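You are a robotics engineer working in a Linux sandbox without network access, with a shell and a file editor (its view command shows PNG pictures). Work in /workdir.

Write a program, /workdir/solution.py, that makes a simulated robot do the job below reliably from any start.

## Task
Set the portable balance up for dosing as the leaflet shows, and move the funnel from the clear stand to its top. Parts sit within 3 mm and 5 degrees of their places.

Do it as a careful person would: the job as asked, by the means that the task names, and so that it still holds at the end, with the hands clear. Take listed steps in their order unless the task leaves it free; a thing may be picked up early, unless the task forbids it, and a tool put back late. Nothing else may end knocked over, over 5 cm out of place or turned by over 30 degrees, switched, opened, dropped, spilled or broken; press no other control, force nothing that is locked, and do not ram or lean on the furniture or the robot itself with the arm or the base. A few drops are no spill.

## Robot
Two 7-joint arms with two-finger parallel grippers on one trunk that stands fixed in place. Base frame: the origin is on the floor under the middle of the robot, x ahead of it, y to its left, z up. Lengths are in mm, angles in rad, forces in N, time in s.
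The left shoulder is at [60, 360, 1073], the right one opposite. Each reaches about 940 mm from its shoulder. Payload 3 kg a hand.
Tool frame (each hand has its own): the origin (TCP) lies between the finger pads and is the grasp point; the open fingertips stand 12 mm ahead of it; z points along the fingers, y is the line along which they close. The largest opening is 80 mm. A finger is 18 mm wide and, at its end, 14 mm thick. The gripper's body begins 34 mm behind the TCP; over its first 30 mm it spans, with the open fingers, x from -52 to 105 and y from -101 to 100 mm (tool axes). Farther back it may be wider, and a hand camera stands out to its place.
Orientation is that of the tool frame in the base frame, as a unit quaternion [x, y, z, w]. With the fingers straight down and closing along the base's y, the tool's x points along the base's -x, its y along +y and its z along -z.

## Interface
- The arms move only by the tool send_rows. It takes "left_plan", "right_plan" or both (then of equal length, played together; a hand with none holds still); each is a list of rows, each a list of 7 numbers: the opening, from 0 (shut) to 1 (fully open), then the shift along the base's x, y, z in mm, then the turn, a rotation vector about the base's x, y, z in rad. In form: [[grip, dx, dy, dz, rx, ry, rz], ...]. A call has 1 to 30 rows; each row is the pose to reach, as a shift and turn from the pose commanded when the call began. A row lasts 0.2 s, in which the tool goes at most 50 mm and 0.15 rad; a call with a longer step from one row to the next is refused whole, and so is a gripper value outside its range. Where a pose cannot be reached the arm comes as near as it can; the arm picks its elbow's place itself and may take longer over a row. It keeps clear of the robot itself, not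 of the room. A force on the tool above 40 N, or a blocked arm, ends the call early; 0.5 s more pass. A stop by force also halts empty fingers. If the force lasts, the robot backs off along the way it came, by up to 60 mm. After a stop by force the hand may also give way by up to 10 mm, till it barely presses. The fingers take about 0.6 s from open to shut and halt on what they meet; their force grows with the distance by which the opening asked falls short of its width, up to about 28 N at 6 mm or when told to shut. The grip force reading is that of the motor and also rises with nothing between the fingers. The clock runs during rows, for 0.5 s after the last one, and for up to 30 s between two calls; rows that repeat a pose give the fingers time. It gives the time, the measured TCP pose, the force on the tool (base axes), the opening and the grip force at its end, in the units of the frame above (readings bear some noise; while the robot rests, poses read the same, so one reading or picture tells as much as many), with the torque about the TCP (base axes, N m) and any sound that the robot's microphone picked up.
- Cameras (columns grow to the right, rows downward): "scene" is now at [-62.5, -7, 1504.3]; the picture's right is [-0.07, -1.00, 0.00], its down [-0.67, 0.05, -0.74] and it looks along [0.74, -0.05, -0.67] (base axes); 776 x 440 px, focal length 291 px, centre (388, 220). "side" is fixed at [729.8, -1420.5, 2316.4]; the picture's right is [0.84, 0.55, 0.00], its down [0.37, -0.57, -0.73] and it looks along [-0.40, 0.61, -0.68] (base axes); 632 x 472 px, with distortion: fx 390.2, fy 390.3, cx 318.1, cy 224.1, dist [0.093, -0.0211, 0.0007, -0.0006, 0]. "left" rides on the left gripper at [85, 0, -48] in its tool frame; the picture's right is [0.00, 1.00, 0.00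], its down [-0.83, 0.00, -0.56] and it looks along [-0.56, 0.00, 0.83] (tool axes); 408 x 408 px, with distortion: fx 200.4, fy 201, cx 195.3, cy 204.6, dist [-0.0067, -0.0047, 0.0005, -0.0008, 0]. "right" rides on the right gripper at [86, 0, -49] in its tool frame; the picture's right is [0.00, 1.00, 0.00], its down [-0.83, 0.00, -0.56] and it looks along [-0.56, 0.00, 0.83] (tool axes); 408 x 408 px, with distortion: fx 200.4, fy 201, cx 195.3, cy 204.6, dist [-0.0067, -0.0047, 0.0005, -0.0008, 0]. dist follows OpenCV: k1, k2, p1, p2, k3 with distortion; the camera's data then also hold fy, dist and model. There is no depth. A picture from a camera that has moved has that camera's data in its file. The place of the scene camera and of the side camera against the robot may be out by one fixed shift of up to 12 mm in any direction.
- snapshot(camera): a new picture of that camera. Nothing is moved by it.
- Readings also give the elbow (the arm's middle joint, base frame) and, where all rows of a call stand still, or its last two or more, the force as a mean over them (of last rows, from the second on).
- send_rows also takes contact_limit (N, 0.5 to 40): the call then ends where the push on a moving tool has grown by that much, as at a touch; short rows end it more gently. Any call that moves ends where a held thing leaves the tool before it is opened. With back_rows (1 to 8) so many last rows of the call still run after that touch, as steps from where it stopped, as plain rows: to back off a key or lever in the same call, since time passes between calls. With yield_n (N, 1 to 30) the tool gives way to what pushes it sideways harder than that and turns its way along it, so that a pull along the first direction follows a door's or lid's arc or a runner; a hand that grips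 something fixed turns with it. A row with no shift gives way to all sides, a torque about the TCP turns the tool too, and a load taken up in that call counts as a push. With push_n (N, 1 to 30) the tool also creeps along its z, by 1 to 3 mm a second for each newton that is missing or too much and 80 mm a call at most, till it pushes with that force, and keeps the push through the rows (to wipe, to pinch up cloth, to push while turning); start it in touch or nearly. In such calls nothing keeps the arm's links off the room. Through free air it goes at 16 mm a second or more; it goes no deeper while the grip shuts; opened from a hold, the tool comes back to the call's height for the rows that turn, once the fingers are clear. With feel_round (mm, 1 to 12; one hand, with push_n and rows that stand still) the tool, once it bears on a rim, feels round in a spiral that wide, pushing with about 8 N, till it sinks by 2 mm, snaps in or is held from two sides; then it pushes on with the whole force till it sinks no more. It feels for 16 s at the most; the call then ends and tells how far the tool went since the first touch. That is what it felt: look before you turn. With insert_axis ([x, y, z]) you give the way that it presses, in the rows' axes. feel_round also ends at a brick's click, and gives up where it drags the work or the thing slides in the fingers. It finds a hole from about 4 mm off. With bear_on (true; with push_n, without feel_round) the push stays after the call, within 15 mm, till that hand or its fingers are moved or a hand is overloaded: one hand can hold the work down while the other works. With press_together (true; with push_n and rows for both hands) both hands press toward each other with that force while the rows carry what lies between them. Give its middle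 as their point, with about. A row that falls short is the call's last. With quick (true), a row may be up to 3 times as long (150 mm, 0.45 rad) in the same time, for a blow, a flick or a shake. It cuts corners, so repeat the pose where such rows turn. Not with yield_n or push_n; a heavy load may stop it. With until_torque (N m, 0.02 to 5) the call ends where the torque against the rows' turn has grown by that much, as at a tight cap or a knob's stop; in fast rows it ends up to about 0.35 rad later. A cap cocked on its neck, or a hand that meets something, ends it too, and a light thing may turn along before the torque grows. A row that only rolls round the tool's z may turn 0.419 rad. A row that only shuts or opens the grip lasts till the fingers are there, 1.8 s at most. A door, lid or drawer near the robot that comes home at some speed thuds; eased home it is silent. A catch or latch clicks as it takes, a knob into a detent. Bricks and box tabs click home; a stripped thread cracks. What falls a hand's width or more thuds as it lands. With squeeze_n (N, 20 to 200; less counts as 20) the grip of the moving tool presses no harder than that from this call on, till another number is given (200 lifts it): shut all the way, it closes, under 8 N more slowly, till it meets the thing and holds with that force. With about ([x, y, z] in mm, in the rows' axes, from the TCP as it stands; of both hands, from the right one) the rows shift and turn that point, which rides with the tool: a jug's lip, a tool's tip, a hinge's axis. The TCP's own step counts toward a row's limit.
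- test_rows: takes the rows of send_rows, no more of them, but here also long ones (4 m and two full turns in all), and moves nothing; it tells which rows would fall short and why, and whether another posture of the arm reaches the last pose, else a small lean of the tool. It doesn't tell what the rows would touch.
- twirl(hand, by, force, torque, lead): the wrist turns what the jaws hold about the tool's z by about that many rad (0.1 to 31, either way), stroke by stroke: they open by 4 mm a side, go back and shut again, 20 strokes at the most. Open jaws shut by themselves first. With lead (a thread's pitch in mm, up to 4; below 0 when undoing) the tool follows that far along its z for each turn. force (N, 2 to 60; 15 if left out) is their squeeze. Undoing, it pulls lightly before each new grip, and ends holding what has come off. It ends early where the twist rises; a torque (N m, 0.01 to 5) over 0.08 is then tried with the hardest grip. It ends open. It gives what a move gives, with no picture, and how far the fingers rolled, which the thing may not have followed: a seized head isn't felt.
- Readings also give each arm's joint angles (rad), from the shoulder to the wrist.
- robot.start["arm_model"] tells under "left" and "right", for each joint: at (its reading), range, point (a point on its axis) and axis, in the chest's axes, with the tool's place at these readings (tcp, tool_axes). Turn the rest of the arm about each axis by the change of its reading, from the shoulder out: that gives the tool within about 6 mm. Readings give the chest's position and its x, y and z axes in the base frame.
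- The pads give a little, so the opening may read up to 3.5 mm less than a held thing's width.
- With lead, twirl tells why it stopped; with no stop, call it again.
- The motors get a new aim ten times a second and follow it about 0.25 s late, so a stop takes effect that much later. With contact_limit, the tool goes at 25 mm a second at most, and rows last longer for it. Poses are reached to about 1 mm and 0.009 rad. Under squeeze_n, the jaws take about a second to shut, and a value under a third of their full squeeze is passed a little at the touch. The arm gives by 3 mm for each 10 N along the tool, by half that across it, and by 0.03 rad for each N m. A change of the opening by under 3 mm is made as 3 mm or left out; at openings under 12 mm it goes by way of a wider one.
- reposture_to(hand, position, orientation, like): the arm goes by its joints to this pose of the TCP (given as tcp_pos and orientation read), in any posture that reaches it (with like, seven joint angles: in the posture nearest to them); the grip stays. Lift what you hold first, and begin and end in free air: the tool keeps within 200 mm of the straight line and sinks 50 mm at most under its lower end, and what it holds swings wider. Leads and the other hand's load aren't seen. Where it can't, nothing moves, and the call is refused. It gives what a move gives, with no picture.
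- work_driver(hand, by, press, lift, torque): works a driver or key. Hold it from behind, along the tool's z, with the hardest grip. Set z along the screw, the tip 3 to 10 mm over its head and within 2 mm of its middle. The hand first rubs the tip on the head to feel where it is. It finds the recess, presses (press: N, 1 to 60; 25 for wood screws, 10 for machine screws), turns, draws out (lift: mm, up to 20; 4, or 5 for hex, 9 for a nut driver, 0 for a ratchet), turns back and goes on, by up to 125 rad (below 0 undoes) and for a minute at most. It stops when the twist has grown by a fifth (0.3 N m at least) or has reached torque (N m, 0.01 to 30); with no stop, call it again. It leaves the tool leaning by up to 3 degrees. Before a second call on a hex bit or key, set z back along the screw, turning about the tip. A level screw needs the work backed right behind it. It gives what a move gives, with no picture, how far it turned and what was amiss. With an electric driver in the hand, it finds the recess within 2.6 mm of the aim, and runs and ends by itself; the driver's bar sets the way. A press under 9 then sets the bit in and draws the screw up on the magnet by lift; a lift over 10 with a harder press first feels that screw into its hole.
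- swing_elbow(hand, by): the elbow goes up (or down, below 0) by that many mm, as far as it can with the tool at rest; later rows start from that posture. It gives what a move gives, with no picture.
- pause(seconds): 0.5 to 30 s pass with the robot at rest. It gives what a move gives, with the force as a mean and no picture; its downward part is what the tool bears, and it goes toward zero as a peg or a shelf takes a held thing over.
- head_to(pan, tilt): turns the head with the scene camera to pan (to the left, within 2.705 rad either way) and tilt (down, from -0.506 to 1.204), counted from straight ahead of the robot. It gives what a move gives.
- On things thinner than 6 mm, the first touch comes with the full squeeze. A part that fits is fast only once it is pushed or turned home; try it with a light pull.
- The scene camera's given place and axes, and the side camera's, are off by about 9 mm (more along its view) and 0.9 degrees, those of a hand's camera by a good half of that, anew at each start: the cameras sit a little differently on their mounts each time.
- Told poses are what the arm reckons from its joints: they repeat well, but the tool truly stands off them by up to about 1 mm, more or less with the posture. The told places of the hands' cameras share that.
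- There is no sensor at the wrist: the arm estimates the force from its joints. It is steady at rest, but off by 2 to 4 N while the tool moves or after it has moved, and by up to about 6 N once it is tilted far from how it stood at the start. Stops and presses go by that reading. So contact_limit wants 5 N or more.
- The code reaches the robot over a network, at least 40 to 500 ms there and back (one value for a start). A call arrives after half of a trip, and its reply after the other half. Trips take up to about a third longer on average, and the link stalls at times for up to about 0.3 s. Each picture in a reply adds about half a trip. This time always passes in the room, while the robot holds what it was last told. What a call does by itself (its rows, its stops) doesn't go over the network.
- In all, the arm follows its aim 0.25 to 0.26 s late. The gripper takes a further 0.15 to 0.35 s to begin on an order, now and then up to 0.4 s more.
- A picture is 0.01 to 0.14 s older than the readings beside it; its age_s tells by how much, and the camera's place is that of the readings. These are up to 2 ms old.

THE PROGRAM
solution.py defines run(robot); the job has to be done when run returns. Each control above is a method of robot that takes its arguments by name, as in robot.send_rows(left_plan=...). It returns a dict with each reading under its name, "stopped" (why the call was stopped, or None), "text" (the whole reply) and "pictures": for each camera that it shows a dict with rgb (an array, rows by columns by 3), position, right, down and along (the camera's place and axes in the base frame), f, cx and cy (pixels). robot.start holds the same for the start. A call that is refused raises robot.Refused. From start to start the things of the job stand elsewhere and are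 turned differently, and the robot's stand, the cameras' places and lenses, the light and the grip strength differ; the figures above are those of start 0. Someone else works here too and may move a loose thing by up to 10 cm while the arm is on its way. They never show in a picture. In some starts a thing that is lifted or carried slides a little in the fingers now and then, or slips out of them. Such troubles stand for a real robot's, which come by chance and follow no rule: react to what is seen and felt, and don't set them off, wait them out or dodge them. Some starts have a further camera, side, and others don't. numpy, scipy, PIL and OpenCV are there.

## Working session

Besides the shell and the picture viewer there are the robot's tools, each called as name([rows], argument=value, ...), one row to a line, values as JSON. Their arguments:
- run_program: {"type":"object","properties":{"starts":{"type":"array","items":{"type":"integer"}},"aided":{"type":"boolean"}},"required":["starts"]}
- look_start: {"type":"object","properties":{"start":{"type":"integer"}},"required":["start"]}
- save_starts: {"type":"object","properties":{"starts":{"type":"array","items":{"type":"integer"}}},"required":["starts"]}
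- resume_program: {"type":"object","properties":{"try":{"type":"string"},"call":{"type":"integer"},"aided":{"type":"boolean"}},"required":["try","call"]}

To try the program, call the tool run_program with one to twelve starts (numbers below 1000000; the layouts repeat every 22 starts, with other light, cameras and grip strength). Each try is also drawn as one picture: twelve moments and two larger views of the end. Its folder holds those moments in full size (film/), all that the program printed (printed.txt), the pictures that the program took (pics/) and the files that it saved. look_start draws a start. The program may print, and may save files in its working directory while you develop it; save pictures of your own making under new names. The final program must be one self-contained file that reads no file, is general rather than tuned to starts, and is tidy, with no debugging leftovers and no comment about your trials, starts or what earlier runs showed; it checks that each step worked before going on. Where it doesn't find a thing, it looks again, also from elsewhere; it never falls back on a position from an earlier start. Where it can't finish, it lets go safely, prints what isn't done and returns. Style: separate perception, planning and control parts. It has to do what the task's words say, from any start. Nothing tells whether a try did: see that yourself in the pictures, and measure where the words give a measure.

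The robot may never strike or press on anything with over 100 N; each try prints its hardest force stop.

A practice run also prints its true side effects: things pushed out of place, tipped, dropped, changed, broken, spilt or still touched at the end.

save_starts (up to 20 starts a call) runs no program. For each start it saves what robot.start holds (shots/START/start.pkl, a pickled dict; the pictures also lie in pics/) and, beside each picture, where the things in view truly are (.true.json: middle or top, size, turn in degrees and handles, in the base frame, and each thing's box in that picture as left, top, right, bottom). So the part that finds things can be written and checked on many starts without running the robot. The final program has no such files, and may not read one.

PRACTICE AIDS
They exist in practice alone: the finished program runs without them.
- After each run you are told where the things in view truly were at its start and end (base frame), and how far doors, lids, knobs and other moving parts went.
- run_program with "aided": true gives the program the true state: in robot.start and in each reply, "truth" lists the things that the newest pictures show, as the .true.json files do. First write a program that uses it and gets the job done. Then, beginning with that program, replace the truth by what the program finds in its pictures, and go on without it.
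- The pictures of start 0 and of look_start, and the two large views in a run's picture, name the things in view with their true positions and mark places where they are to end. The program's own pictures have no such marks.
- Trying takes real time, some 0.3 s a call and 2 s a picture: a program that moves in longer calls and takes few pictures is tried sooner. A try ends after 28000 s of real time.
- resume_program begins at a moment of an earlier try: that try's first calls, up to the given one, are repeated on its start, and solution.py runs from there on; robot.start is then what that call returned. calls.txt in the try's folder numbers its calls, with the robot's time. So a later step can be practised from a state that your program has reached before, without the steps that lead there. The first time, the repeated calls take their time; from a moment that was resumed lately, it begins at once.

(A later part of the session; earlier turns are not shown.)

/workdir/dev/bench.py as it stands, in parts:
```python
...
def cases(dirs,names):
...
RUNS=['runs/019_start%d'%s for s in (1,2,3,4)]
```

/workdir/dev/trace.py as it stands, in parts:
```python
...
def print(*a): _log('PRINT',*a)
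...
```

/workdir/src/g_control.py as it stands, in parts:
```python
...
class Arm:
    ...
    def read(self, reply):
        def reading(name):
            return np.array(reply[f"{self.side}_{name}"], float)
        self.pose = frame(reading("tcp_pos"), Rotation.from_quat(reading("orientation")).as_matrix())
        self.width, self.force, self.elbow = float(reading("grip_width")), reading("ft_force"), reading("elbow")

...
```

```bash
cd /workdir && cat src/f_planning_core.py src/f_planning_more.py src/g_control.py
```

```text
# ======================================================================================
# Planning
# ======================================================================================

SIDE_SIGN = {"left": 1, "right": -1}
FINGERS_DOWN = np.diag([-1.0, 1.0, -1.0])
CAMERA_IN_TOOL = frame((85.5, 0, -48.5), np.array([[0, 1, 0], [-0.8265, 0, -0.563], [-0.563, 0, 0.8265]]).T)
CAMERA_PITCH = 34.3
UPPER_ARM, LOWER_ARM, WRIST_OFFSET, TOOL_LENGTH = 326.6, 392.8, 88.0, 207.0
ROLL_RANGE = (-192, 100)


def tool_turn(heading, tilt, lean=0.0):
    """The tool's orientation. Untilted, the fingers point down and the camera looks toward the
    heading. The tilt swings the fingers toward the heading, about the line along which they close."""
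    return Rotation.from_euler("ZYX", (heading, -tilt, lean), degrees=True).as_matrix() @ FINGERS_DOWN


def looking_at(target, away, heading, pitch):
    """The tool pose that has its camera that far from the target, pitched that far from straight down."""
    rotation = tool_turn(heading, pitch - CAMERA_PITCH)
    camera = frame(rotation=rotation) @ CAMERA_IN_TOOL
    return frame(target - away * camera[:3, 2] - camera[:3, 3], rotation)


def forearm_thing(wrist, elbow):
    axis = unit(elbow - wrist)
    across = unit(np.cross(Z, axis))
    return Thing(FOREARM, frame(wrist, np.c_[across, np.cross(axis, across), axis]))


class Reach:
    """Where one arm can go with its elbow up."""

    def __init__(self, side, shoulder):
        self.sign, self.shoulder = SIDE_SIGN[side], np.asarray(shoulder, float)

    def spare(self, pose):
        """How much farther the arm could stretch."""
        to_shoulder = self.shoulder - apply(pose, -TOOL_LENGTH * Z)
        axial = to_shoulder @ pose[:3, 2]
        radial = np.sqrt(max(to_shoulder @ to_shoulder - axial ** 2, 0))
        return UPPER_ARM + LOWER_ARM - np.hypot(axial, radial - WRIST_OFFSET)

    def wrist_and_elbow(self, pose):
        flange, axis = apply(pose, -TOOL_LENGTH * Z), pose[:3, 2]
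        elbow = self.shoulder
        for _ in range(2):
            back = elbow - flange
            wrist = flange + WRIST_OFFSET * unit(back - (back @ axis) * axis)
            line = wrist - self.shoulder
            length = np.linalg.norm(line)
            part = (UPPER_ARM ** 2 - LOWER_ARM ** 2 + length ** 2) / (2 * length)
            up = unit(Z - line * line[2] / length ** 2)
            elbow = self.shoulder + part * line / length + np.sqrt(max(UPPER_ARM ** 2 - part ** 2, 0)) * up
        return wrist, elbow

    def angles(self, pose):
        """Heading, tilt and lean of the tool, with the heading counted the way that the wrist rolls."""
        heading, pitch, lean = Rotation.from_matrix(pose[:3, :3] @ FINGERS_DOWN).as_euler("ZYX", degrees=True)
        line = pose[:3, 3] - self.shoulder
        middle = np.degrees(np.arctan2(line[1], line[0])) + self.sign * np.mean(ROLL_RANGE)
        return np.array([middle + wrap(heading - middle), -pitch, lean])

    def allows(self, pose, spare):
        """Whether the pose is in reach, with the wrist's joints away from their ends."""
        if self.spare(pose) < spare:
            return False
        wrist, elbow = self.wrist_and_elbow(pose)
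        outward = unit(unit(wrist - elbow) + unit(wrist - self.shoulder)) @ pose[:3, :3]
        middle = np.mean(ROLL_RANGE)
        roll = middle + wrap(-self.sign * np.degrees(np.arctan2(outward[1], -outward[0])) - middle)
        return ROLL_RANGE[0] < roll < ROLL_RANGE[1] and outward[2] < np.cos(np.radians(20))

    def line(self, start, end, step=25.0, swing=6.0):
        """Poses from start (left out) to end, at most a step and a swing apart."""
        first, last = self.angles(start), self.angles(end)
        n = int(max(distance(start, end) / step, np.linalg.norm(last - first) / swing)) + 1
        return [frame(start[:3, 3] + k * (end - start)[:3, 3], tool_turn(*(first + k * (last - first))))
                for k in np.arange(1, n + 1) / n]


FULL_OPENING = 80.0
SPARE_REACH = 10.0
SAFE_GAP = 15.0
ARM_GAP = 60.0
CRUISING_HEIGHT = 172.0


def clearance(movers, obstacles, enough):
    """The least gap between the movers and the obstacles, as far as it is under what is enough."""
    least = enough
    for mover, obstacle in itertools.product(movers, obstacles):
        relative = inverse(obstacle.pose) @ mover.pose
        centres = apply(relative, mover.shape.centres)
        for solid in obstacle.shape.solids:
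            for i in np.flatnonzero(solid.gap(centres) - mover.shape.radii < least):
                least = min(least, solid.gap(apply(relative, mover.shape.solids[i].skin)).min())
    return least


def arm_bodies(reach, pose, opening, load=None):
    bodies = [Thing(hand_shape(round(opening)), pose), forearm_thing(*reach.wrist_and_elbow(pose))]
    return bodies + ([Thing(load.thing.shape, pose @ load.in_hand)] if load else [])


def plan_path(reach, start, end, opening, load, obstacles, other_arm, step, swing):
    """A clear way between two poses: straight, or else higher up and nearer to the shoulder."""
    def gaps(pose):
        bodies = arm_bodies(reach, pose, opening, load)
        return np.array([clearance(bodies, obstacles, SAFE_GAP), clearance(bodies, other_arm, ARM_GAP)])

    def via(pose, height, pull):
        back = unit((reach.shoulder - pose[:3, 3]) * (1, 1, 0))
        return shifted(pose, pull * back + (height - pose[2, 3]) * Z)

    needed = np.minimum(gaps(start), gaps(end)) - 2
    ways = [[]]
    for lift, pull in sorted(itertools.product((0, 40, 90, 150), (0, 40, 90, 160)), key=sum):
        height = max(start[2, 3], end[2, 3]) + lift
        ways.append([via(start, height, 0), via(start, height, pull), via(end, height, pull), via(end, height, 0)])
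        ways.append(ways[-1][1:3])
    for vias in ways:
        stops = [start, *vias, end]
        path = [pose for a, b in zip(stops, stops[1:]) if not np.allclose(a, b)
                for pose in reach.line(a, b, step, swing)] or [end]
        if (all(reach.allows(pose, SPARE_REACH / 2) for pose in path[2:])
                and all((gaps(pose) >= needed).all() for pose in path)):
            return path
    return None


@dataclass(frozen=True)
class Grip:
    """How a part is held: its width between the pads, the opening to come and go with, the height
    on the part that the fingertips go down to, and the places along the part that may be used."""
    width: float
    opening: float
    tips: float
    offsets: tuple = (0,)

    def is_met_by(self, width):
        return max(self.width - 4.5, 1) < width < self.width + 2.5

    def tool_pose(self, spin, tilt, offset):
        rotation = tool_turn(0, tilt)
        pads = self.tips + 8.5 * np.cos(np.radians(tilt)) + 9 * abs(np.sin(np.radians(tilt)))
        return upright((0, 0, 0), spin) @ frame(offset * X + pads * Z - 3.5 * rotation[:, 2], rotation)


GRIPS = {PAN: Grip(33, 52, 15.5), VIAL: Grip(24.5, 44, 20), PANE: Grip(3, 20, 80, (0, 12, -12, 24, -24)),
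         LID: Grip(49, 70, 15.5, (0, 4, -4)), CUP: Grip(48, 66, 25.5), FUNNEL: Grip(55, 72, 77)}


@dataclass
class Transfer:
    """A way to move one part to its seat: the grasp is the tool's pose on the part, and the source and
    the goal are the part's poses, turned in one of the ways in which it looks the same."""
    cost: float
    part: Thing
    grasp: np.ndarray
    source: np.ndarray
    goal: np.ndarray


def station_cost(reach, pose, top, opening, obstacles):
    """How awkward it is to come straight down to the pose from the top height; inf if it can't be done."""
    high = raised(pose, max(top - pose[2, 3], 0))
    spare = min(reach.spare(pose), reach.spare(high))
    if spare < SPARE_REACH or not (reach.allows(pose, 0) and reach.allows(high, 0)):
        return np.inf
    gap = 12.0
    for height in np.arange(pose[2, 3], high[2, 3], 35.0):
        hand, forearm = arm_bodies(reach, raised(pose, height - pose[2, 3]), opening)
        gap = min(clearance([hand], obstacles, gap), clearance([forearm], obstacles, gap + 8) - 8)
        if gap < 3:
            return np.inf
    return (max(35 - spare, 0) / 15) ** 2 + ((12 - gap) / 5) ** 2 + abs(reach.angles(pose)[0]) / 300


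def plan_transfer(reach, part, place, obstacles, bench, best_yet=np.inf):
    """The least awkward transfer of the part to the place, or None."""
    shape, grip = part.shape, GRIPS[part.shape]
    alike = [upright((0, 0, 0), yaw) for yaw in np.arange(0, 360, shape.period or 15)]
    spins = np.arange(0, 90, 15) if shape is LID else (0,)
    ways = [((tilt / 25) ** 2 + abs(offset) / max(1, *grip.offsets), spin, tilt, offset)
            for spin in spins for tilt in range(-50, 51, 5) for offset in grip.offsets]
    best = None
    for cost, *way in sorted(ways):
        grasp, ends = grip.tool_pose(*way), []
        for pose in (place, part.pose):
            if cost >= best_yet:
                break
            top = max(bench + CRUISING_HEIGHT, pose[2, 3] + 50) + grasp[2, 3]
            own = arm_bodies(reach, pose @ grasp, grip.opening)[:1]
            if clearance(own, [Thing(shape, pose)], 2) < 2:
                break
            costs = [station_cost(reach, pose @ turned @ grasp, top, grip.opening, obstacles) for turned in alike]
            cost += min(costs)
            ends.append(pose @ alike[np.argmin(costs)])
        if len(ends) == 2 and cost < best_yet:
            best_yet, best = cost, Transfer(cost, part, grasp, ends[1], ends[0])
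    return best


def plan_view(reach, target, crossing, sights, obstacles, other_arm):
    """A tool pose from which the camera sees the sights about the target, looking well across the
    heading that is given as crossing."""
    def oddness(away, heading, pitch):
        return (((away - 260) / 90) ** 2 + ((pitch - 58) / 14) ** 2 + ((heading + reach.sign * 50) / 70) ** 2
                + ((abs(wrap(heading - crossing, 180)) - 52) / 12) ** 2)

    choices = itertools.product(range(260, 461, 40), -reach.sign * np.arange(-30, 151, 10), range(38, 70, 10))
    best, least = None, np.inf
    for odd, choice in sorted((oddness(*choice), choice) for choice in choices):
        pose = looking_at(target, *choice)
        if odd >= least:
            break
        if not reach.allows(pose, 2 * SPARE_REACH):
            continue
        bodies = arm_bodies(reach, pose, FULL_OPENING)
        if clearance(bodies, obstacles, 35) < 35 or clearance(bodies, other_arm, ARM_GAP) < ARM_GAP:
            continue
        eye = (pose @ CAMERA_IN_TOOL)[:3, 3]
        hidden = np.any([thing.hides(sights, eye, -1) for thing in obstacles + other_arm if thing.shape.opaque], axis=0)
        if odd + 6 * hidden.mean() < least:
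            best, least = pose, odd + 6 * hidden.mean()
    return best


MOST_BALANCE_SHIFT, MOST_BALANCE_TURN = 43.0, 20.0
AMPLE_REACH = 28.0
BALANCE_MIDDLE = np.array([-30.0, 0, 0])


def pane_reach(reach, balance):
    """The reach that the arm has to spare at the farthest pane, with the balance in that pose."""
    grasps = [GRIPS[PANE].tool_pose(spin, tilt, -24) for spin in (0, 180) for tilt in (20, 30)]
    return min(max(reach.spare(balance @ seat.pose @ grasp) for grasp in grasps)
               for seat in SEATS if seat.part is PANE)


def sliding(start, end, step):
    """Upright poses from start (left out) to end."""
    swing = wrap(yaw_of(end) - yaw_of(start))
    n = int((distance(start, end) + abs(swing)) / step) + 1
    return [upright(start[:3, 3] + k * (end - start)[:3, 3], yaw_of(start) + k * swing)
            for k in np.arange(1, n + 1) / n]


def plan_balance_move(reach, balance, home, obstacles):
    """A pose near the balance's home that it can slide to, and that brings all its slots into reach."""
    options = []
    for shift, bearing, swing in itertools.product(np.linspace(0, MOST_BALANCE_SHIFT, 8), range(0, 360, 10),
                                                   np.linspace(-1, 1, 17) * MOST_BALANCE_TURN):
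        pose = upright(home[:3, 3] + turn(Z, bearing) @ (shift * X), yaw_of(home) + swing)
        middle_shift = np.linalg.norm(apply(pose, BALANCE_MIDDLE) - apply(home, BALANCE_MIDDLE))
        if middle_shift <= MOST_BALANCE_SHIFT and (pose - home)[:2, 3] @ (reach.shoulder - home[:3, 3])[:2] >= 0:
            options.append((min(pane_reach(reach, pose), AMPLE_REACH) - shift / 50 - abs(swing) / 10, pose))
    needed = min(clearance([balance], obstacles, 9) - 1, 8)
    for _, pose in sorted(options, key=lambda option: -option[0]):
        if all(clearance([Thing(BALANCE, step)], obstacles, needed) >= needed
               for step in sliding(balance.pose, pose, 10)[::-1]):
            return pose
    return balance.pose


def post_grasp(sign, tilt):
    """The tool's pose on the balance for holding the front post on the left (1) or the right (-1)."""
    middle = (POST_INNER + POST_OUTER) / 2
    return frame((-middle, sign * middle, POST_TOP - 13), tool_turn(-sign * 90, tilt))


def balance_between(left_tool, right_tool, bench):
    """The balance's pose when the hands hold its front posts."""
    left, right = left_tool[:3, 3], right_tool[:3, 3]
    x, y, _ = (left + right) / 2
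    yaw = np.degrees(np.arctan2(right[0] - left[0], left[1] - right[1]))
    return upright((x, y, bench), yaw) @ frame((POST_INNER + POST_OUTER) / 2 * X)


# ======================================================================================
# Control
# ======================================================================================

MOST_ROWS = 30
GENTLE_CONTACT, FIRM_CONTACT = 7.0, 12.0


class Trouble(Exception):
    """A step went wrong."""


class Arm:
    """One arm: what it was last told and what it last reported."""

    def __init__(self, robot, side):
        self.robot, self.side = robot, side
        start = robot.start
        chest = frame(start["chest position"], np.array(start["chest axes"]).T)
        self.reach = Reach(side, apply(chest, start["arm_model"][side]["point"][0]))
        self.read(start)
        self.aim, self.opening = self.pose, self.width
        self.load = None

    def read(self, reply):
        def reading(name):
            return np.array(reply[f"{self.side}_{name}"], float)
        self.pose = frame(reading("tcp_pos"), Rotation.from_quat(reading("orientation")).as_matrix())
        self.width, self.force, self.elbow = float(reading("grip_width")), reading("ft_force"), reading("elbow")

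    def row_to(self, pose):
        return [float(v) for v in (self.opening / FULL_OPENING, *(pose - self.aim)[:3, 3],
                                   *rotvec(pose[:3, :3] @ self.aim[:3, :3].T))]

    def bodies(self):
        wrist, _ = self.reach.wrist_and_elbow(self.pose)
        return [Thing(hand_shape(round(self.width)), self.pose), forearm_thing(wrist, self.elbow)]

    @property
    def lost_load(self):
        return self.load is not None and not GRIPS[self.load.thing.shape].is_met_by(self.width)

    def feel_to(self, pose, step, limit=GENTLE_CONTACT):
        """Moves along a line, easing in and out. Tells whether it got there without meeting anything."""
        path = self.reach.line(self.aim, pose, step, max(step / 4, 1))
        ease_in = self.reach.line(self.aim, path[0], step / 2, max(step / 8, 1))[:-1]
        return drive({self: ease_in + path + path[-1:]}, limit)

    def move_to(self, pose, step=5.0, limit=FIRM_CONTACT):
        if not self.feel_to(pose, step, limit):
            raise Trouble(f"the {self.side} arm met something")

    def settle(self, pose):
        """Moves to the pose, and takes out what is left between it and the measured one."""
        self.move_to(pose)
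        for _ in range(3):
            miss = twist_between(self.pose, pose)
            if np.linalg.norm(miss[:3]) < 0.6 and np.degrees(np.linalg.norm(miss[3:])) < 0.25:
                break
            self.move_to(nudged(self.aim, miss))

    def set_opening(self, opening):
        self.opening = float(np.clip(opening, 0, FULL_OPENING))
        drive({self: [self.aim] * 3})


def drive(paths, limit=None):
    """Takes each arm through its poses, one a row and all together. Tells whether they got there."""
    length = max(map(len, paths.values()))
    paths = {arm: list(path) + [path[-1]] * (length - len(path)) for arm, path in paths.items()}
    robot = next(iter(paths)).robot
    for first in range(0, length, MOST_ROWS):
        parts = {arm: path[first:first + MOST_ROWS] for arm, path in paths.items()}
        plans = {f"{arm.side}_plan": [arm.row_to(pose) for pose in part] for arm, part in parts.items()}
        try:
            reply = robot.send_rows(**plans, **({"contact_limit": limit} if limit else {}))
        except robot.Refused as refusal:
            raise Trouble(f"a move was refused: {refusal}") from refusal
        arrived = not reply["stopped"]
        for arm, part in parts.items():
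            arm.read(reply)
            miss = twist_between(arm.pose, part[-1])
            on_aim = np.linalg.norm(miss[:3]) < 5 and np.linalg.norm(miss[3:]) < 0.05
            arm.aim = part[-1] if on_aim and not reply["stopped"] else arm.pose
            arrived &= on_aim
            if arm.lost_load:
                raise Trouble(f"the {arm.load.thing.shape.name} slipped out of the fingers")
        if not arrived:
            return False
    return True
```

```bash
cd /workdir && cat src/h_job.py dev/trace.py dev/lax.py dev/bench.py dev/t1.py dev/lg.sh dev/build.sh
```

```text
# ======================================================================================
# The job
# ======================================================================================

# Each look of a survey: the point aimed at (x, and y toward the arm's own side), the distance, the
# heading (toward that side) and the pitch.
SURVEYS = (((740, 230, 400, 0, 20), (770, 90, 400, -35, 34), (760, 130, 340, -85, 38),
            (790, 170, 400, -140, 14), (780, 260, 330, -185, 4), (690, 210, 330, -185, 22)),
           ((680, 330, 300, -180, 10), (860, 320, 360, -10, 40), (860, 130, 380, -25, 42), (660, 80, 340, -40, 20)))
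ARRIVAL_GAP, HOVER_GAP = 24.0, 5.0
POST_SQUEEZE = 12.0
ATTEMPTS = 5


class Job:
    def __init__(self, robot):
        self.robot = robot
        self.arms = [Arm(robot, side) for side in SIDE_SIGN]
        self.scene = Scene()
        self.balance_home = None

    def partner(self, arm):
        return self.arms[1 - self.arms.index(arm)]

    def arms_by_nearness(self, thing):
        return sorted(self.arms, key=lambda arm: np.linalg.norm(arm.reach.shoulder - thing.position))

    # ---- moving and looking

    def look(self, arm):
        picture = self.robot.snapshot(camera=arm.side)["pictures"][arm.side]
        blockers = [Thing(hand_shape(round(arm.width), False), arm.pose), *self.partner(arm).bodies()]
        return View(arm.side, picture, self.scene.mounts[arm.side], blockers)

    def travel(self, arm, pose):
        pace = (28, 6) if arm.load else (42, 7.5)
        path = plan_path(arm.reach, arm.aim, pose, max(arm.width, arm.opening), arm.load, self.scene.obstacles(),
                         self.partner(arm).bodies(), *pace)
        if path is None:
            raise Trouble(f"no clear way for the {arm.side} arm")
        if not drive({arm: path + path[-1:]}):
            raise Trouble(f"the {arm.side} arm was stopped on its way")

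    def park(self, arm):
        self.travel(arm, frame((500, arm.reach.sign * 330, self.scene.bench + 300), tool_turn(0, 0)))

    def survey(self, arm, looks):
        views, sign = [], arm.reach.sign
        arm.opening = FULL_OPENING
        for x, y, away, heading, pitch in looks:
            self.travel(arm, looking_at(np.array([x, sign * y, self.scene.bench]), away, sign * heading, pitch))
            views.append(self.look(arm))
        self.park(arm)
        return views

    def find_everything(self):
        views = []
        for looks in SURVEYS:
            for arm in self.arms:
                views += self.survey(arm, looks)
            self.scene.calibrate(views)
            if all([self.scene.seek(views, thing) for thing in list(self.scene.unfound)]):
                self.balance_home = self.scene.balance.pose
                return
        raise Trouble("could not find the " + ", ".join(thing.shape.name for thing in self.scene.unfound))

    def find_again(self, arm, thing, views):
        """Seeks a thing that is not where it was: in the views at hand, then from elsewhere."""
        thing = self.scene.rack if thing.shape is PANE else thing
        if self.scene.seek(views, thing):
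            return
        self.rise(arm)
        self.park(self.partner(arm))
        for looks in SURVEYS:
            for seeker in (arm, self.partner(arm)):
                if self.scene.seek(self.survey(seeker, looks), thing):
                    return
        raise Trouble(f"could not find the {thing.shape.name}")

    def rise(self, arm):
        """Goes straight up till the fingertips, or the foot of what they hold, are over everything loose."""
        lowest = (arm.pose @ arm.load.in_hand)[2, 3] if arm.load else arm.pose[2, 3] - 15
        by = max(self.scene.bench + CRUISING_HEIGHT - lowest, 0)
        if by > 1:
            arm.move_to(raised(arm.aim, by), 20, None)

    # ---- the balance

    def bring_balance_into_reach(self):
        """Slides the balance a little by its two front posts, if a pane's slots are out of reach."""
        scene, balance = self.scene, self.scene.balance
        reach = self.arms_by_nearness(scene.waiting[PANE][0])[0].reach
        spare = pane_reach(reach, balance.pose)
        if spare > AMPLE_REACH - 8:
            return
        beside = [thing for thing in scene.obstacles(balance, *scene.seated.values()) if thing.shape is not BENCH]
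        goal = plan_balance_move(reach, balance, self.balance_home, beside)
        if pane_reach(reach, goal) < max(spare + 5, AMPLE_REACH - 8 if scene.waiting[PAN] else SPARE_REACH):
            return
        grasps = {arm: post_grasp(arm.reach.sign, 15) for arm in self.arms}
        for arm, grasp in grasps.items():
            self.rise(arm)
            self.park(arm)
        for arm, grasp in grasps.items():
            arm.opening = 36
            self.travel(arm, raised(balance.pose @ grasp, 60))
        views = [self.look(arm) for arm in self.arms]
        if not scene.confirm(views, balance):
            raise Trouble("the balance is not where it was")
        drive({arm: arm.reach.line(arm.aim, raised(balance.pose @ grasp, 30), 10) for arm, grasp in grasps.items()})
        if not drive({arm: arm.reach.line(arm.aim, balance.pose @ grasp, 4) for arm, grasp in grasps.items()},
                     GENTLE_CONTACT):
            raise Trouble("a finger met something at the balance's posts")
        for arm in self.arms:
            arm.opening = POST_SQUEEZE
        drive({arm: [arm.aim] * 5 for arm in self.arms})
        for _ in range(ATTEMPTS):
            steps = sliding(balance.pose, goal, 4)
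            arrived = drive({arm: [step @ grasp for step in steps] for arm, grasp in grasps.items()}, 25)
            scene.move(balance, balance_between(*[arm.pose for arm in self.arms], balance.position[2]))
            if arrived:
                break
        for arm in self.arms:
            arm.opening = 36
        drive({arm: [arm.aim] * 5 for arm in self.arms})
        drive({arm: arm.reach.line(arm.aim, raised(arm.aim, 60), 12) for arm in self.arms})
        views = [self.look(arm) for arm in self.arms]
        if not scene.confirm(views, balance):
            self.find_again(self.arms[0], balance, views)
        for arm in self.arms:
            self.park(arm)

    # ---- one part

    def choose_transfer(self, seat):
        scene, parts = self.scene, self.scene.waiting[seat.part]
        for arm in self.arms_by_nearness(parts[0]):
            best = None
            for part in parts:
                best = plan_transfer(arm.reach, part, scene.place_of(seat), scene.obstacles(part), scene.bench,
                                     best.cost - 0.2 if best else np.inf) or best
            if best:
                return arm, best
        raise Trouble(f"the {seat.part.name} or its place is out of reach")

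    def post_observer(self, arm, transfer, seat):
        """Sets the other hand's camera where it sees the part enter its seat."""
        observer, scene = self.partner(arm), self.scene
        hover = raised(transfer.goal, seat.depth + HOVER_GAP)
        poses = [pose @ transfer.grasp for pose in (hover, transfer.goal, transfer.source,
                                                    raised(transfer.source, CRUISING_HEIGHT))]
        worker = [body for pose in poses for body in arm_bodies(arm.reach, pose, GRIPS[seat.part].opening)]
        sights = apply(hover, seat.part.corners[::3])
        pose = plan_view(observer.reach, hover[:3, 3], arm.reach.angles(poses[0])[0], sights, scene.obstacles(),
                         worker + arm.bodies())
        if pose is None:
            raise Trouble("no place to watch from")
        observer.opening = FULL_OPENING
        self.travel(observer, pose)

    def sight(self, arm, part):
        if not self.scene.confirm([self.look(arm)], part):
            raise Trouble(f"the {part.shape.name} is not where it was")

    def pick_up(self, arm, transfer):
        """Takes the part, looking at it again and again on the way down."""
        scene, part, grip = self.scene, transfer.part, GRIPS[transfer.part.shape]
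        part.pose = transfer.source
        just_over = part.shape.height - grip.tips + 10
        cruising = scene.bench + CRUISING_HEIGHT - part.position[2] - grip.tips
        arm.opening = grip.opening
        self.travel(arm, raised(part.pose @ transfer.grasp, cruising))
        self.sight(arm, part)
        arm.move_to(raised(part.pose @ transfer.grasp, just_over), 15, None)
        self.sight(arm, part)
        arm.settle(raised(part.pose @ transfer.grasp, just_over))
        arm.move_to(raised(arm.aim, -just_over), 4, GENTLE_CONTACT)
        self.sight(arm, part)
        load = Load(part, inverse(transfer.grasp), inverse(arm.pose) @ part.pose)
        arm.set_opening(0)
        if not grip.is_met_by(arm.width):
            raise Trouble(f"the {part.shape.name} was not between the fingers")
        scene.waiting[part.shape].remove(part)
        arm.load = load
        arm.move_to(raised(arm.aim, 30), 5)
        self.rise(arm)

    def line_up(self, arm, seat):
        """Brings the held part just over its seat, as both cameras see it."""
        scene, load = self.scene, arm.load
        for _ in range(5):
            views = [self.look(arm), self.look(self.partner(arm))]
            if not scene.measure_held(views, load, arm.pose, seat):
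                raise Trouble(f"the {seat.part.name} is not in the hand as it should be")
            hover = raised(nearest_like(seat.part, scene.place_of(seat), load.thing.pose), seat.depth + HOVER_GAP)
            miss = twist_between(load.thing.pose, hover)
            if np.linalg.norm(miss[:2]) < 0.8 and abs(miss[2]) < 2 and np.degrees(np.linalg.norm(miss[3:])) < 0.7:
                break
            arm.settle(hover @ inverse(load.in_hand))

    def put_in(self, arm, transfer, seat):
        """Carries the held part to its seat and lowers it in."""
        scene, load = self.scene, arm.load

        def height():
            return (arm.pose @ load.in_hand)[2, 3] - scene.place_of(seat)[2, 3]

        arrival = raised(nearest_like(seat.part, scene.place_of(seat), transfer.goal), seat.depth + ARRIVAL_GAP)
        high = raised(arrival, max(scene.bench + CRUISING_HEIGHT - arrival[2, 3], 0))
        self.travel(arm, high @ inverse(load.in_hand))
        arm.move_to(arrival @ inverse(load.in_hand))
        for _ in range(ATTEMPTS):
            self.line_up(arm, seat)
            top = arm.aim
            if arm.feel_to(raised(top, -min(height(), HOVER_GAP + 8)), 1.5) and height() > 1:
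                arm.feel_to(raised(arm.aim, -height()), 3, 10)
            if height() < min(seat.depth / 2, 8):
                return
            arm.move_to(top)
        raise Trouble(f"the {seat.part.name} would not go in")

    def let_go(self, arm):
        """Opens the fingers and draws them off the part, which is handed back."""
        load, arm.load = arm.load, None
        part, grip = load.thing, GRIPS[load.thing.shape]
        part.pose = arm.pose @ load.in_hand
        arm.set_opening(grip.opening)
        arm.move_to(raised(arm.aim, part.shape.height - grip.tips + 35))
        return part

    def recover(self, arm, transfer):
        """Frees the hand after a step went wrong, and finds out where the part is now."""
        scene, part = self.scene, transfer.part
        if arm.load and not arm.lost_load:
            self.rise(arm)
            over = arm.load.thing.pose = arm.pose @ arm.load.in_hand
            self.travel(arm, raised(transfer.source, over[2, 3] - transfer.source[2, 3]) @ inverse(arm.load.in_hand))
            arm.feel_to(transfer.source @ inverse(arm.load.in_hand), 5)
            self.let_go(arm)
        arm.load = None
        if part not in scene.waiting[part.shape]:
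            part.pose = transfer.source
            scene.waiting[part.shape].append(part)
        arm.set_opening(GRIPS[part.shape].opening)
        self.rise(arm)
        self.find_again(arm, part, [self.look(arm)])

    def mount(self, seat):
        for _ in range(ATTEMPTS):
            arm, transfer = self.choose_transfer(seat)
            try:
                self.post_observer(arm, transfer, seat)
                self.pick_up(arm, transfer)
                self.put_in(arm, transfer, seat)
                part = self.let_go(arm)
            except Trouble as trouble:
                print(f"Trying again, as {trouble}.")
                self.recover(arm, transfer)
                continue
            miss = self.scene.measure_seated([self.look(arm), self.look(self.partner(arm))], part, seat)
            self.scene.seated[seat] = part
            self.rise(arm)
            return
        raise Trouble(f"could not take the {seat.part.name}")

    def do(self):
        self.find_everything()
        for seat in SEATS:
            if self.scene.waiting[PANE] and seat.part is not VIAL:
                self.bring_balance_into_reach()
            self.mount(seat)
        for arm in self.arms:
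            self.park(arm)


def run(robot):
    job = Job(robot)
    try:
        job.do()
    except Trouble as trouble:
        print("Stopped:", trouble)


# ---- development tracing (not part of the final program)
import time as _time, pickle as _pickle, traceback as _tb
np.set_printoptions(precision=1,suppress=True,linewidth=220)
_LOG=[]; _N=[0]; _EV=[]
def _log(*a): _LOG.append('%d '%_N[0]+' '.join(str(x) for x in a))
def _p(p): return '(%.1f %.1f %.1f y%.1f l%.1f)'%(*p[:3,3],yaw_of(p),lean_of(p))
class _Robot:
    def __init__(s,r): s._r=r; s.start=r.start; s.Refused=r.Refused; s.truth=None
    def __getattr__(s,name):
        f=getattr(s._r,name)
        def g(**k):
            _N[0]+=1; rep=f(**k)
            if name=='send_rows':
                for side in('left','right'):
                    if side+'_plan' in k:
                        pl=k[side+'_plan']
                        _log('   rows',side[0],len(pl),np.array(pl[-1][1:4]),'g%.0f'%(pl[-1][0]*80),{a:b for a,b in k.items() if 'plan' not in a} or '','->',np.array(rep[side+'_tcp_pos']),'f',np.array(rep[side+'_ft_force']),'w',rep[side+'_grip_width'],'t',rep['time'],'q7 %.2f'%rep[side+'_joint angles'][6],*(['STOP',rep['stopped']] if rep['stopped'] else []))
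                if rep['stopped'] or any(w in rep['text'] for w in ('sound','heard','thud','click','short')): _log('   TEXT',' | '.join(l for l in rep['text'].split('\n') if not l.startswith(('left_','right_','chest','head','time')))[:400])
            if rep.get('truth'):
                s.truth=rep['truth']; tr=s.truth if isinstance(s.truth,list) else s.truth.get('things',[])
                odd=[(t['name'],t['centre'],t['yaw'],t.get('tilt')) for t in tr if (t.get('tilt') or 0)>8 and 'leaflet' not in t['name']]
                if odd: _log('ODD',odd)
            return rep
        return g
def _wrap(owner,name,show):
    f=owner[name] if isinstance(owner,dict) else getattr(owner,name)
    def g(*a,**k):
        t=_time.process_time(); r=f(*a,**k)
        try:
            s=show(r,*a,**k)
            if s is not None: _log(name,s,'[%.1fs]'%(_time.process_time()-t))
        except Exception as e: _log(name,'logfail',repr(e))
        return r
    if isinstance(owner,dict): owner[name]=g
    else: setattr(owner,name,g)
_JOB=[None]
def _truth(shape,pose):
    tr=_JOB[0].robot.truth
    if not tr: return ''
    tr=tr if isinstance(tr,list) else tr.get('things',[])
    c=apply(pose,(-30,0,73) if shape is BALANCE else shape.height/2*Z)
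    key={'pan':'vial pan','vial':'dosing vial','cup':'funnel cup','funnel':'powder funnel','pane':'glass pane','rack':'pane rack'}.get(shape.name,shape.name)
    m=[t for t in tr if t['name'].endswith(key)]
    if not m: return ''
    t=min(m,key=lambda t:np.linalg.norm(c-t['centre']))
    return ' TRUE %s err %s yaw %s tilt %s'%(t['centre'],c-t['centre'],t['yaw'],t.get('tilt'))
def _ev(kind,views,things,**k): _EV.append(dict(kind=kind,n=_N[0],views=[(v.n,v.camera,v.pose,v.told,[(b.shape.name,getattr(b.shape,'key',None),b.pose) for b in v.blockers]) for v in views],things=[(t.shape.name,t.pose) for t in things if 'bench' not in t.shape.name],**k))
_hs=hand_shape
def hand_shape(o,w=True):
    s=_hs(o,w); s.key=(o,w); return s
def _look(r,s,arm): r.n=_N[0]
_wrap(Job,'look',_look)
def _seen(r,s,views,t,others=None):
    _ev('seen',views,[t]+[o for o in (others or s.things) if o is not t],mounts=dict(s.mounts),bench=s.bench)
    return '%s %s %s %s%s'%(t.shape.name,r,_p(t.pose),' '.join('%.2f'%support([v],t,others or s.things) for v in views) if len(views)<4 else '%.2f'%support(views,t,others or s.things),_truth(t.shape,t.pose))
_wrap(Scene,'is_seen',_seen)
_wrap(Scene,'calibrate',lambda r,s,v:'%.1f %s'%(s.bench,[twist_between(np.eye(4),m)*[1,1,1,57,57,57] for m in s.mounts.values()]))
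_wrap(Scene,'seek',lambda r,s,v,t:'%s %s %s'%(t.shape.name,r,_p(t.pose)))
def _held(r,s,v,load,tool,seat):
    m=twist_between(nearest_like(seat.part,s.place_of(seat),load.thing.pose),load.thing.pose)*[1,1,1,57.3,57.3,57.3]
    return '%s %s off seat %s'%(seat.part.name,r,m)
_wrap(Scene,'measure_held',_held)
_wrap(Scene,'measure_seated',lambda r,s,v,part,seat:'%s %s %s'%(seat.name,None if r is None else np.array(r),twist_between(nearest_like(seat.part,s.place_of(seat),part.pose),part.pose)*[1,1,1,57.3,57.3,57.3]))
_wrap(Job,'choose_transfer',lambda r,s,seat:'%s %s cost %.1f grasp %s pick %s spare %.0f place %s spare %.0f'%(seat.name,r[0].side,r[1].cost,r[1].grasp[:3,3],r[0].reach.angles(r[1].source@r[1].grasp),r[0].reach.spare(r[1].source@r[1].grasp),r[0].reach.angles(r[1].goal@r[1].grasp),r[0].reach.spare(r[1].goal@r[1].grasp)))
_wrap(globals(),'plan_view',lambda r,reach,*a:None if r is None else '%s %s'%(r[:3,3],reach.angles(r)))
_wrap(globals(),'plan_balance_move',lambda r,reach,*a:'%s %.0f'%(_p(r),pane_reach(reach,r)))
_init=Job.__init__
def _jinit(s,robot): _init(s,robot); _JOB[0]=s
Job.__init__=_jinit
_tinit=Trouble.__init__
def _tr(s,*a): Exception.__init__(s,*a); _log('TROUBLE',*a)
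def print(*a): _log('PRINT',*a)
Trouble.__init__=_tr
_run=run
def run(robot):
    try: _run(_Robot(robot))
    except Exception: _log(_tb.format_exc()); raise
    finally:
        open('log.txt','w').write('\n'.join(_LOG)+'\n'); _pickle.dump(_EV,open('events.pkl','wb'))
ENOUGH_SUPPORT.update(balance=0.3, lid=0.3, pane=0.2, rack=0.3, pan=0.3, cup=0.3, funnel=0.1, vial=0.1)
"""Offline test bench on logged is_seen events with truth."""
exec(open('/workdir/dev/off.py').read())
import re
def cases(dirs,names):
    out=[]
    for d in dirs:
        EV=events(d); L=open(d+'/log.txt').read().split('\n'); S=[(i,l) for i,l in enumerate(L) if l.split(' ')[1:2]==['is_seen']]
        assert len(S)==len(EV)
        last={}
        for e,(i,l) in zip(EV,S):
            nm=e['things'][0][0]
            m=re.search(r'err \[([^\]]*)\] yaw (\S+) tilt (\S+)',l)
            if nm not in names or not m or nm=='rack': continue
            err=np.array(m.group(1).split(),float)
            if np.linalg.norm(err)>8: continue
            nxt=[x for x in L[i+1:i+4] if x.split(' ')[0]==str(e['n']) and 'measure_' in x]
            stage='survey' if len(e['views'])>4 else 'pick' if len(e['views'])==1 else 'two' if not nxt else ('held' if 'held' in nxt[0] else 'seated') if nxt[0].split()[2]==nm or nm in nxt[0].split()[2:5] else 'holder'
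            views,things=revive(d,e)
            for v in views: v.pose=v.told@e['mounts'][v.camera]
            t=things[0]; c=apply(t.pose,(-30,0,73) if t.shape is BALANCE else t.shape.height/2*Z)-err
            if stage=='pick':
                dist=np.linalg.norm((views[0].told@inverse(CAMERA_IN_TOOL))[:3,3]-t.position)-t.shape.height
                stage='pick'+('A' if dist>48 else 'B' if dist>8 else 'C')
            true=upright(c-t.shape.height/2*Z,yaw_of(t.pose)) if t.shape is not BALANCE else t.pose
            out.append(dict(d=d,n=e['n'],stage=stage,name=nm,views=views,true=raised(true,0.6),others=[o for o in things[1:] if o.shape.name!=nm or nm=='pane']))
    return out
def evaluate(C,shape,false=True):
    rng=np.random.default_rng(0); R={}
    for c in C:
        sl=ON_BENCH if c['stage'][:4] in('pick','surv') else slack(3,1,frame(shape.height*0.8*Z))
        t=Thing(shape,shifted(c['true'],rng.normal(0,1.5,3)*(1,1,0 if sl is ON_BENCH else 1)))
        fit(c['views'],{t:sl},c['others'],COARSE_TO_FINE[1:],len(c['views'])==2); c['fit']=t
        e=apply(t.pose,shape.height/2*Z)-apply(c['true'],shape.height/2*Z); fs=0
        if false:
            for a in (70,250):
                f=Thing(shape,shifted(c['true'],turn(Z,a+c['n'])@(45*X) if c['stage'][-1]!='C' else turn(Z,a+c['n'])@(16*X))); fit(c['views'],{f:sl},c['others'],COARSE_TO_FINE[1:]); fs=max(fs,support(c['views'],f,c['others']) if distance(f.pose,t.pose)>5 else 0)
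        R.setdefault(c['stage'],[]).append([*e,lean_of(t.pose),support(c['views'],t,c['others']),fs])
    for k in sorted(R):
        r=np.array(R[k]); print('%-7s n%-3d err %s sd %s lean %.1f sup %.2f min %.2f false %.2f max %.2f'%(k,len(r),r[:,:3].mean(0).round(1),r[:,:3].std(0).round(1),r[:,3].mean(),r[:,4].mean(),r[:,4].min(),r[:,5].mean(),r[:,5].max()))
def groups(C,shape,parts):
    """mean offset (mm) and response of each edge group at the fitted poses"""
    for name,(edges,walls) in parts.items():
        g=Shape('g',shape.solids,edges,walls,opaque=shape.opaque,period=0); R={}
        for c in C:
            for i,v in enumerate(c['views']):
                t=Thing(g,c['fit'].pose); e=v.edges_of(t,c['others'])
                if len(e)<3: continue
                px=pixel_tolerance(v,t,1.2); f,w,gr=match_edges(v,e,px); ok=np.isfinite(f)
                k=c['stage']+('' if len(c['views'])!=2 else str(i)); mm=f/np.linalg.norm(gr,axis=1); w=w/np.minimum(v.across(e)[3],1)
                R.setdefault(k,[]).append([np.nansum(mm*w),w[ok].sum(),np.nansum(w*np.exp(-(f/pixel_tolerance(v,t,.7))**2)),len(e)])
        print('%-9s'%name,*['%s %+.1f/%.2f'%(k,(s:=np.sum(R[k],0))[0]/max(s[1],1e-6),s[2]/s[3]) for k in sorted(R)])
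RUNS=['runs/019_start%d'%s for s in (1,2,3,4)]
exec(open('/workdir/dev/bench.py').read())
for shape in (VIAL,FUNNEL,PAN):
    print(shape.name); C=cases(RUNS,[shape.name]); evaluate(C,shape)
#!/bin/sh
# usage: lg.sh rundir first last [grep -v pattern]
awk -v a=$2 -v b=$3 '$1>=a && $1<=b' /workdir/runs/$1/log.txt | sed 's/ \[[0-9.]*s\]//; s/ t [0-9.]* q7 [-0-9.]*//; s/{.contact_limit.: /{/; s/   */ /g; s/left joints allow[^|]*|//; s/right joints allow[^|]*|//; s/STOP stopped in row/STOP/; s/TRUE \[[^]]*\] //' | grep -v "${4:-NOTHING}" | cut -c1-${W:-170}
#!/bin/sh
# usage: build.sh [extra dev files...]  -> solution.py
cd /workdir && cat src/*.py "$@" > solution.py && python3 -m py_compile solution.py
```

```bash
cd /workdir && cat dev/off.py dev/ev.py dev/evraw.py dev/t_plan.py; python3 - <<'E'
exec(open('/workdir/dev/bench.py').read())
for nm in ('vial','funnel'):
    print(nm,[(c['d'][-1],c['n'],c['stage']) for c in cases(RUNS[:1],[nm])])
E
```

```text
"""Offline helpers: loads the sources and a try's pictures."""
import sys,glob,json,time,pickle; sys.path[:0]=['/workdir/dev','/workdir']
import vis
from truth import truth
exec(''.join(open(f).read() for f in sorted(glob.glob('/workdir/src/*.py'))))
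np.set_printoptions(precision=2,suppress=True,linewidth=180)
def mkview(f,mount=np.eye(4),opening=80):
    p=vis.load(f); cam='left' if 'left' in f else 'right'
    v=View(cam,p,mount); v.file=f; v.raw=p['rgb']
    v.blockers=[Thing(hand_shape(opening,False),v.told@inverse(CAMERA_IN_TOOL))]
    return v
NAMES={'black vial pan':PAN,'dosing vial':VIAL,'glass pane':PANE,'shield lid':LID,'black funnel cup':CUP,'powder funnel':FUNNEL,'portable balance':BALANCE,'pane rack':RACK}
def true_poses(start):
    out={}
    for t in truth(start%22):
        if t['name'] in NAMES:
            s=NAMES[t['name']]; p=upright((*t['centre'][:2],t['foot_top_z'][0]),t['yaw'])
            if s is BALANCE: p=upright(p[:3,3],t['yaw']+90)@frame((30,0,0))
            if s is RACK: p=upright(p[:3,3],t['yaw']+90)
            out.setdefault(s,[]).append(p)
    out.setdefault(BALANCE,[upright((810,-50,725))])
    return out
def overlay(v,things,scale=2,show=None):
    im=cv2.resize(v.raw,None,fx=scale,fy=scale,interpolation=cv2.INTER_CUBIC)
    for t in (things if show is None else show):
        e=v.edges_of(t,things)
        if not len(e): continue
        tol=pixel_tolerance(v,t,0.7); off,w,g=match_edges(v,e,tol); off=off/tol; px,_=v.project(e['point'])
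        for p,o in zip(px,off):
            c=(0,255,0) if abs(o)<0.7 else (255,255,0) if abs(o)<1.5 else (255,0,0)
            cv2.circle(im,tuple(np.round(((p+0.5)*scale-0.5)*8).astype(int)),12,c,-1,cv2.LINE_AA,3)
    return im[::-1,::-1]
def grid(ims,cols,out):
    ims=list(ims)
    while len(ims)%cols: ims.append(np.zeros_like(ims[0]))
    cv2.imwrite(out,np.vstack([np.hstack(ims[i:i+cols]) for i in range(0,len(ims),cols)])[...,::-1])
SHAPES={s.name:s for s in (BALANCE,PAN,VIAL,PANE,LID,CUP,FUNNEL,FOREARM,RACK,STAND)}
def events(d): return pickle.load(open(d+'/events.pkl','rb'))
@functools.cache
def picfiles(d):
    ns=[int(l.split()[0]) for l in open(d+'/calls.txt') if 'snapshot' in l]
    fs=sorted((f for f in glob.glob(d+'/pics/*.png') if '/000_' not in f),key=lambda f:int(f.split('/')[-1].split('_')[0]))
    return dict(zip(ns,fs))
def revive(d,e):
    views=[]
    for n,cam,pose,told,bl in e['views']:
        v=mkview(picfiles(d)[n],e['mounts'][cam]); v.pose=pose; v.n=n
        v.blockers=[Thing(hand_shape(*k) if nm=='hand' else SHAPES[nm],p) for nm,k,p in bl]; views.append(v)
    return views,[Thing(SHAPES[nm],p) for nm,p in e['things']]
def zoom(v,things,size=330,half=None,show=None):
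    t=things[0]; im=overlay(v,things,3,show if show is not None else things[:1])[::-1,::-1]; c=apply(t.pose,t.shape.height/2*Z)
    px,d=v.project(c[None]); half=half or 0.8*np.ptp(t.shape.corners,axis=0).max()
    s=size/(2*half*v.focal[0]/d[0]*3); s=max(s,size/1224); c0=px[0]*3+1
    out=cv2.warpAffine(np.ascontiguousarray(im),np.array([[-s,0,size/2+s*c0[0]],[0,-s,size/2+s*c0[1]]]),(size,size),flags=cv2.INTER_AREA)
    cv2.putText(out,'%s %s %.2f'%(v.n,t.shape.name,support([v],t,things)),(3,14),0,0.5,(255,0,255),1)
    return out
"""usage: ev.py rundir n[:shape] ...  -> v/a.png"""
exec(open('/workdir/dev/off.py').read())
ims=[]
for a in sys.argv[1:]:
    if '/' in a: d=a; EV=events(d); continue
    n,*nm=a.split(':')
    es=[e for e in EV if e['n']==int(n) and (not nm or e['things'][0][0]==nm[0])]
    views,things=revive(d,es[0]); ims+=[zoom(v,things) for v in views[:4]]
grid(ims,min(4,len(ims)),'/workdir/v/a.png')
"""usage: evraw.py [size] rundir n[:shape] ...  -> v/a.png  (no overlay, contrast stretched)"""
exec(open('/workdir/dev/off.py').read())
ims=[]
for a in sys.argv[1:]:
    if '/' in a: d=a; EV=events(d); continue
    n,*nm=a.split(':')
    es=[e for e in EV if e['n']==int(n) and (not nm or e['things'][0][0]==nm[0])]
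    views,things=revive(d,es[0]); ims+=[zoom(v,things,330,0.62*things[0].shape.height,[]) for v in views[:4]]
grid(ims,min(4,len(ims)),'/workdir/v/a.png')
exec(open('/workdir/dev/off.py').read())
class A:
    def __init__(s,side): s.side=side; s.reach=Reach(side,(60,360*SIDE_SIGN[side],1073))
for s in map(int,sys.argv[1:]):
    T=true_poses(s); j=Job.__new__(Job); j.arms=[A('left'),A('right')]; sc=j.scene=Scene()
    for sh,ps in T.items(): sc.waiting[sh]=[Thing(sh,p) for p in ps]
    sc.place_stores(); home=sc.balance.pose; out=[]; t0=time.time()
    for seat in SEATS:
        reach=j.arms[0].reach; spare=pane_reach(reach,sc.balance.pose)
        if sc.waiting[PANE] and seat.part is not VIAL and spare<=AMPLE_REACH-8:
            g=plan_balance_move(reach,sc.balance,home,[t for t in sc.obstacles(sc.balance,*sc.seated.values()) if t.shape is not BENCH])
            if pane_reach(reach,g)>=max(spare+5,AMPLE_REACH-8 if sc.waiting[PAN] else SPARE_REACH):
                sc.move_balance(g); out.append('B%s%.0f/%.0f'%((g-home)[:2,3].round(),yaw_of(g),pane_reach(reach,g)))
        try: arm,tr=j.choose_transfer(seat)
        except Trouble as e: out.append('FAIL '+seat.name); tr=Transfer(0,sc.waiting[seat.part][0],None,None,sc.place_of(seat))
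        else: out.append('%s%s%.1f(%.0f>%.0f,%.0f,%.0f)'%(seat.part.name[:2],arm.side[0].upper(),tr.cost,arm.reach.angles(tr.source@tr.grasp)[0],*arm.reach.angles(tr.goal@tr.grasp)[:2],tr.grasp[0,3]))
        sc.waiting[seat.part].remove(tr.part); tr.part.pose=tr.goal; sc.seated[seat]=tr.part
    print(s,*out,'%.0fs'%(time.time()-t0))
vial [('1', 26, 'survey'), ('1', 79, 'pickA'), ('1', 81, 'pickB'), ('1', 87, 'pickC'), ('1', 94, 'held'), ('1', 100, 'held'), ('1', 106, 'seated')]
funnel [('1', 26, 'survey'), ('1', 303, 'pickA'), ('1', 305, 'pickB'), ('1', 311, 'pickC'), ('1', 318, 'held'), ('1', 322, 'held'), ('1', 326, 'held'), ('1', 332, 'held'), ('1', 338, 'held')]
```

```bash
cd /workdir && python3 dev/evraw.py runs/019_start1 81 87 94 305 311 318 >/dev/null
```

```text
(no output)
```

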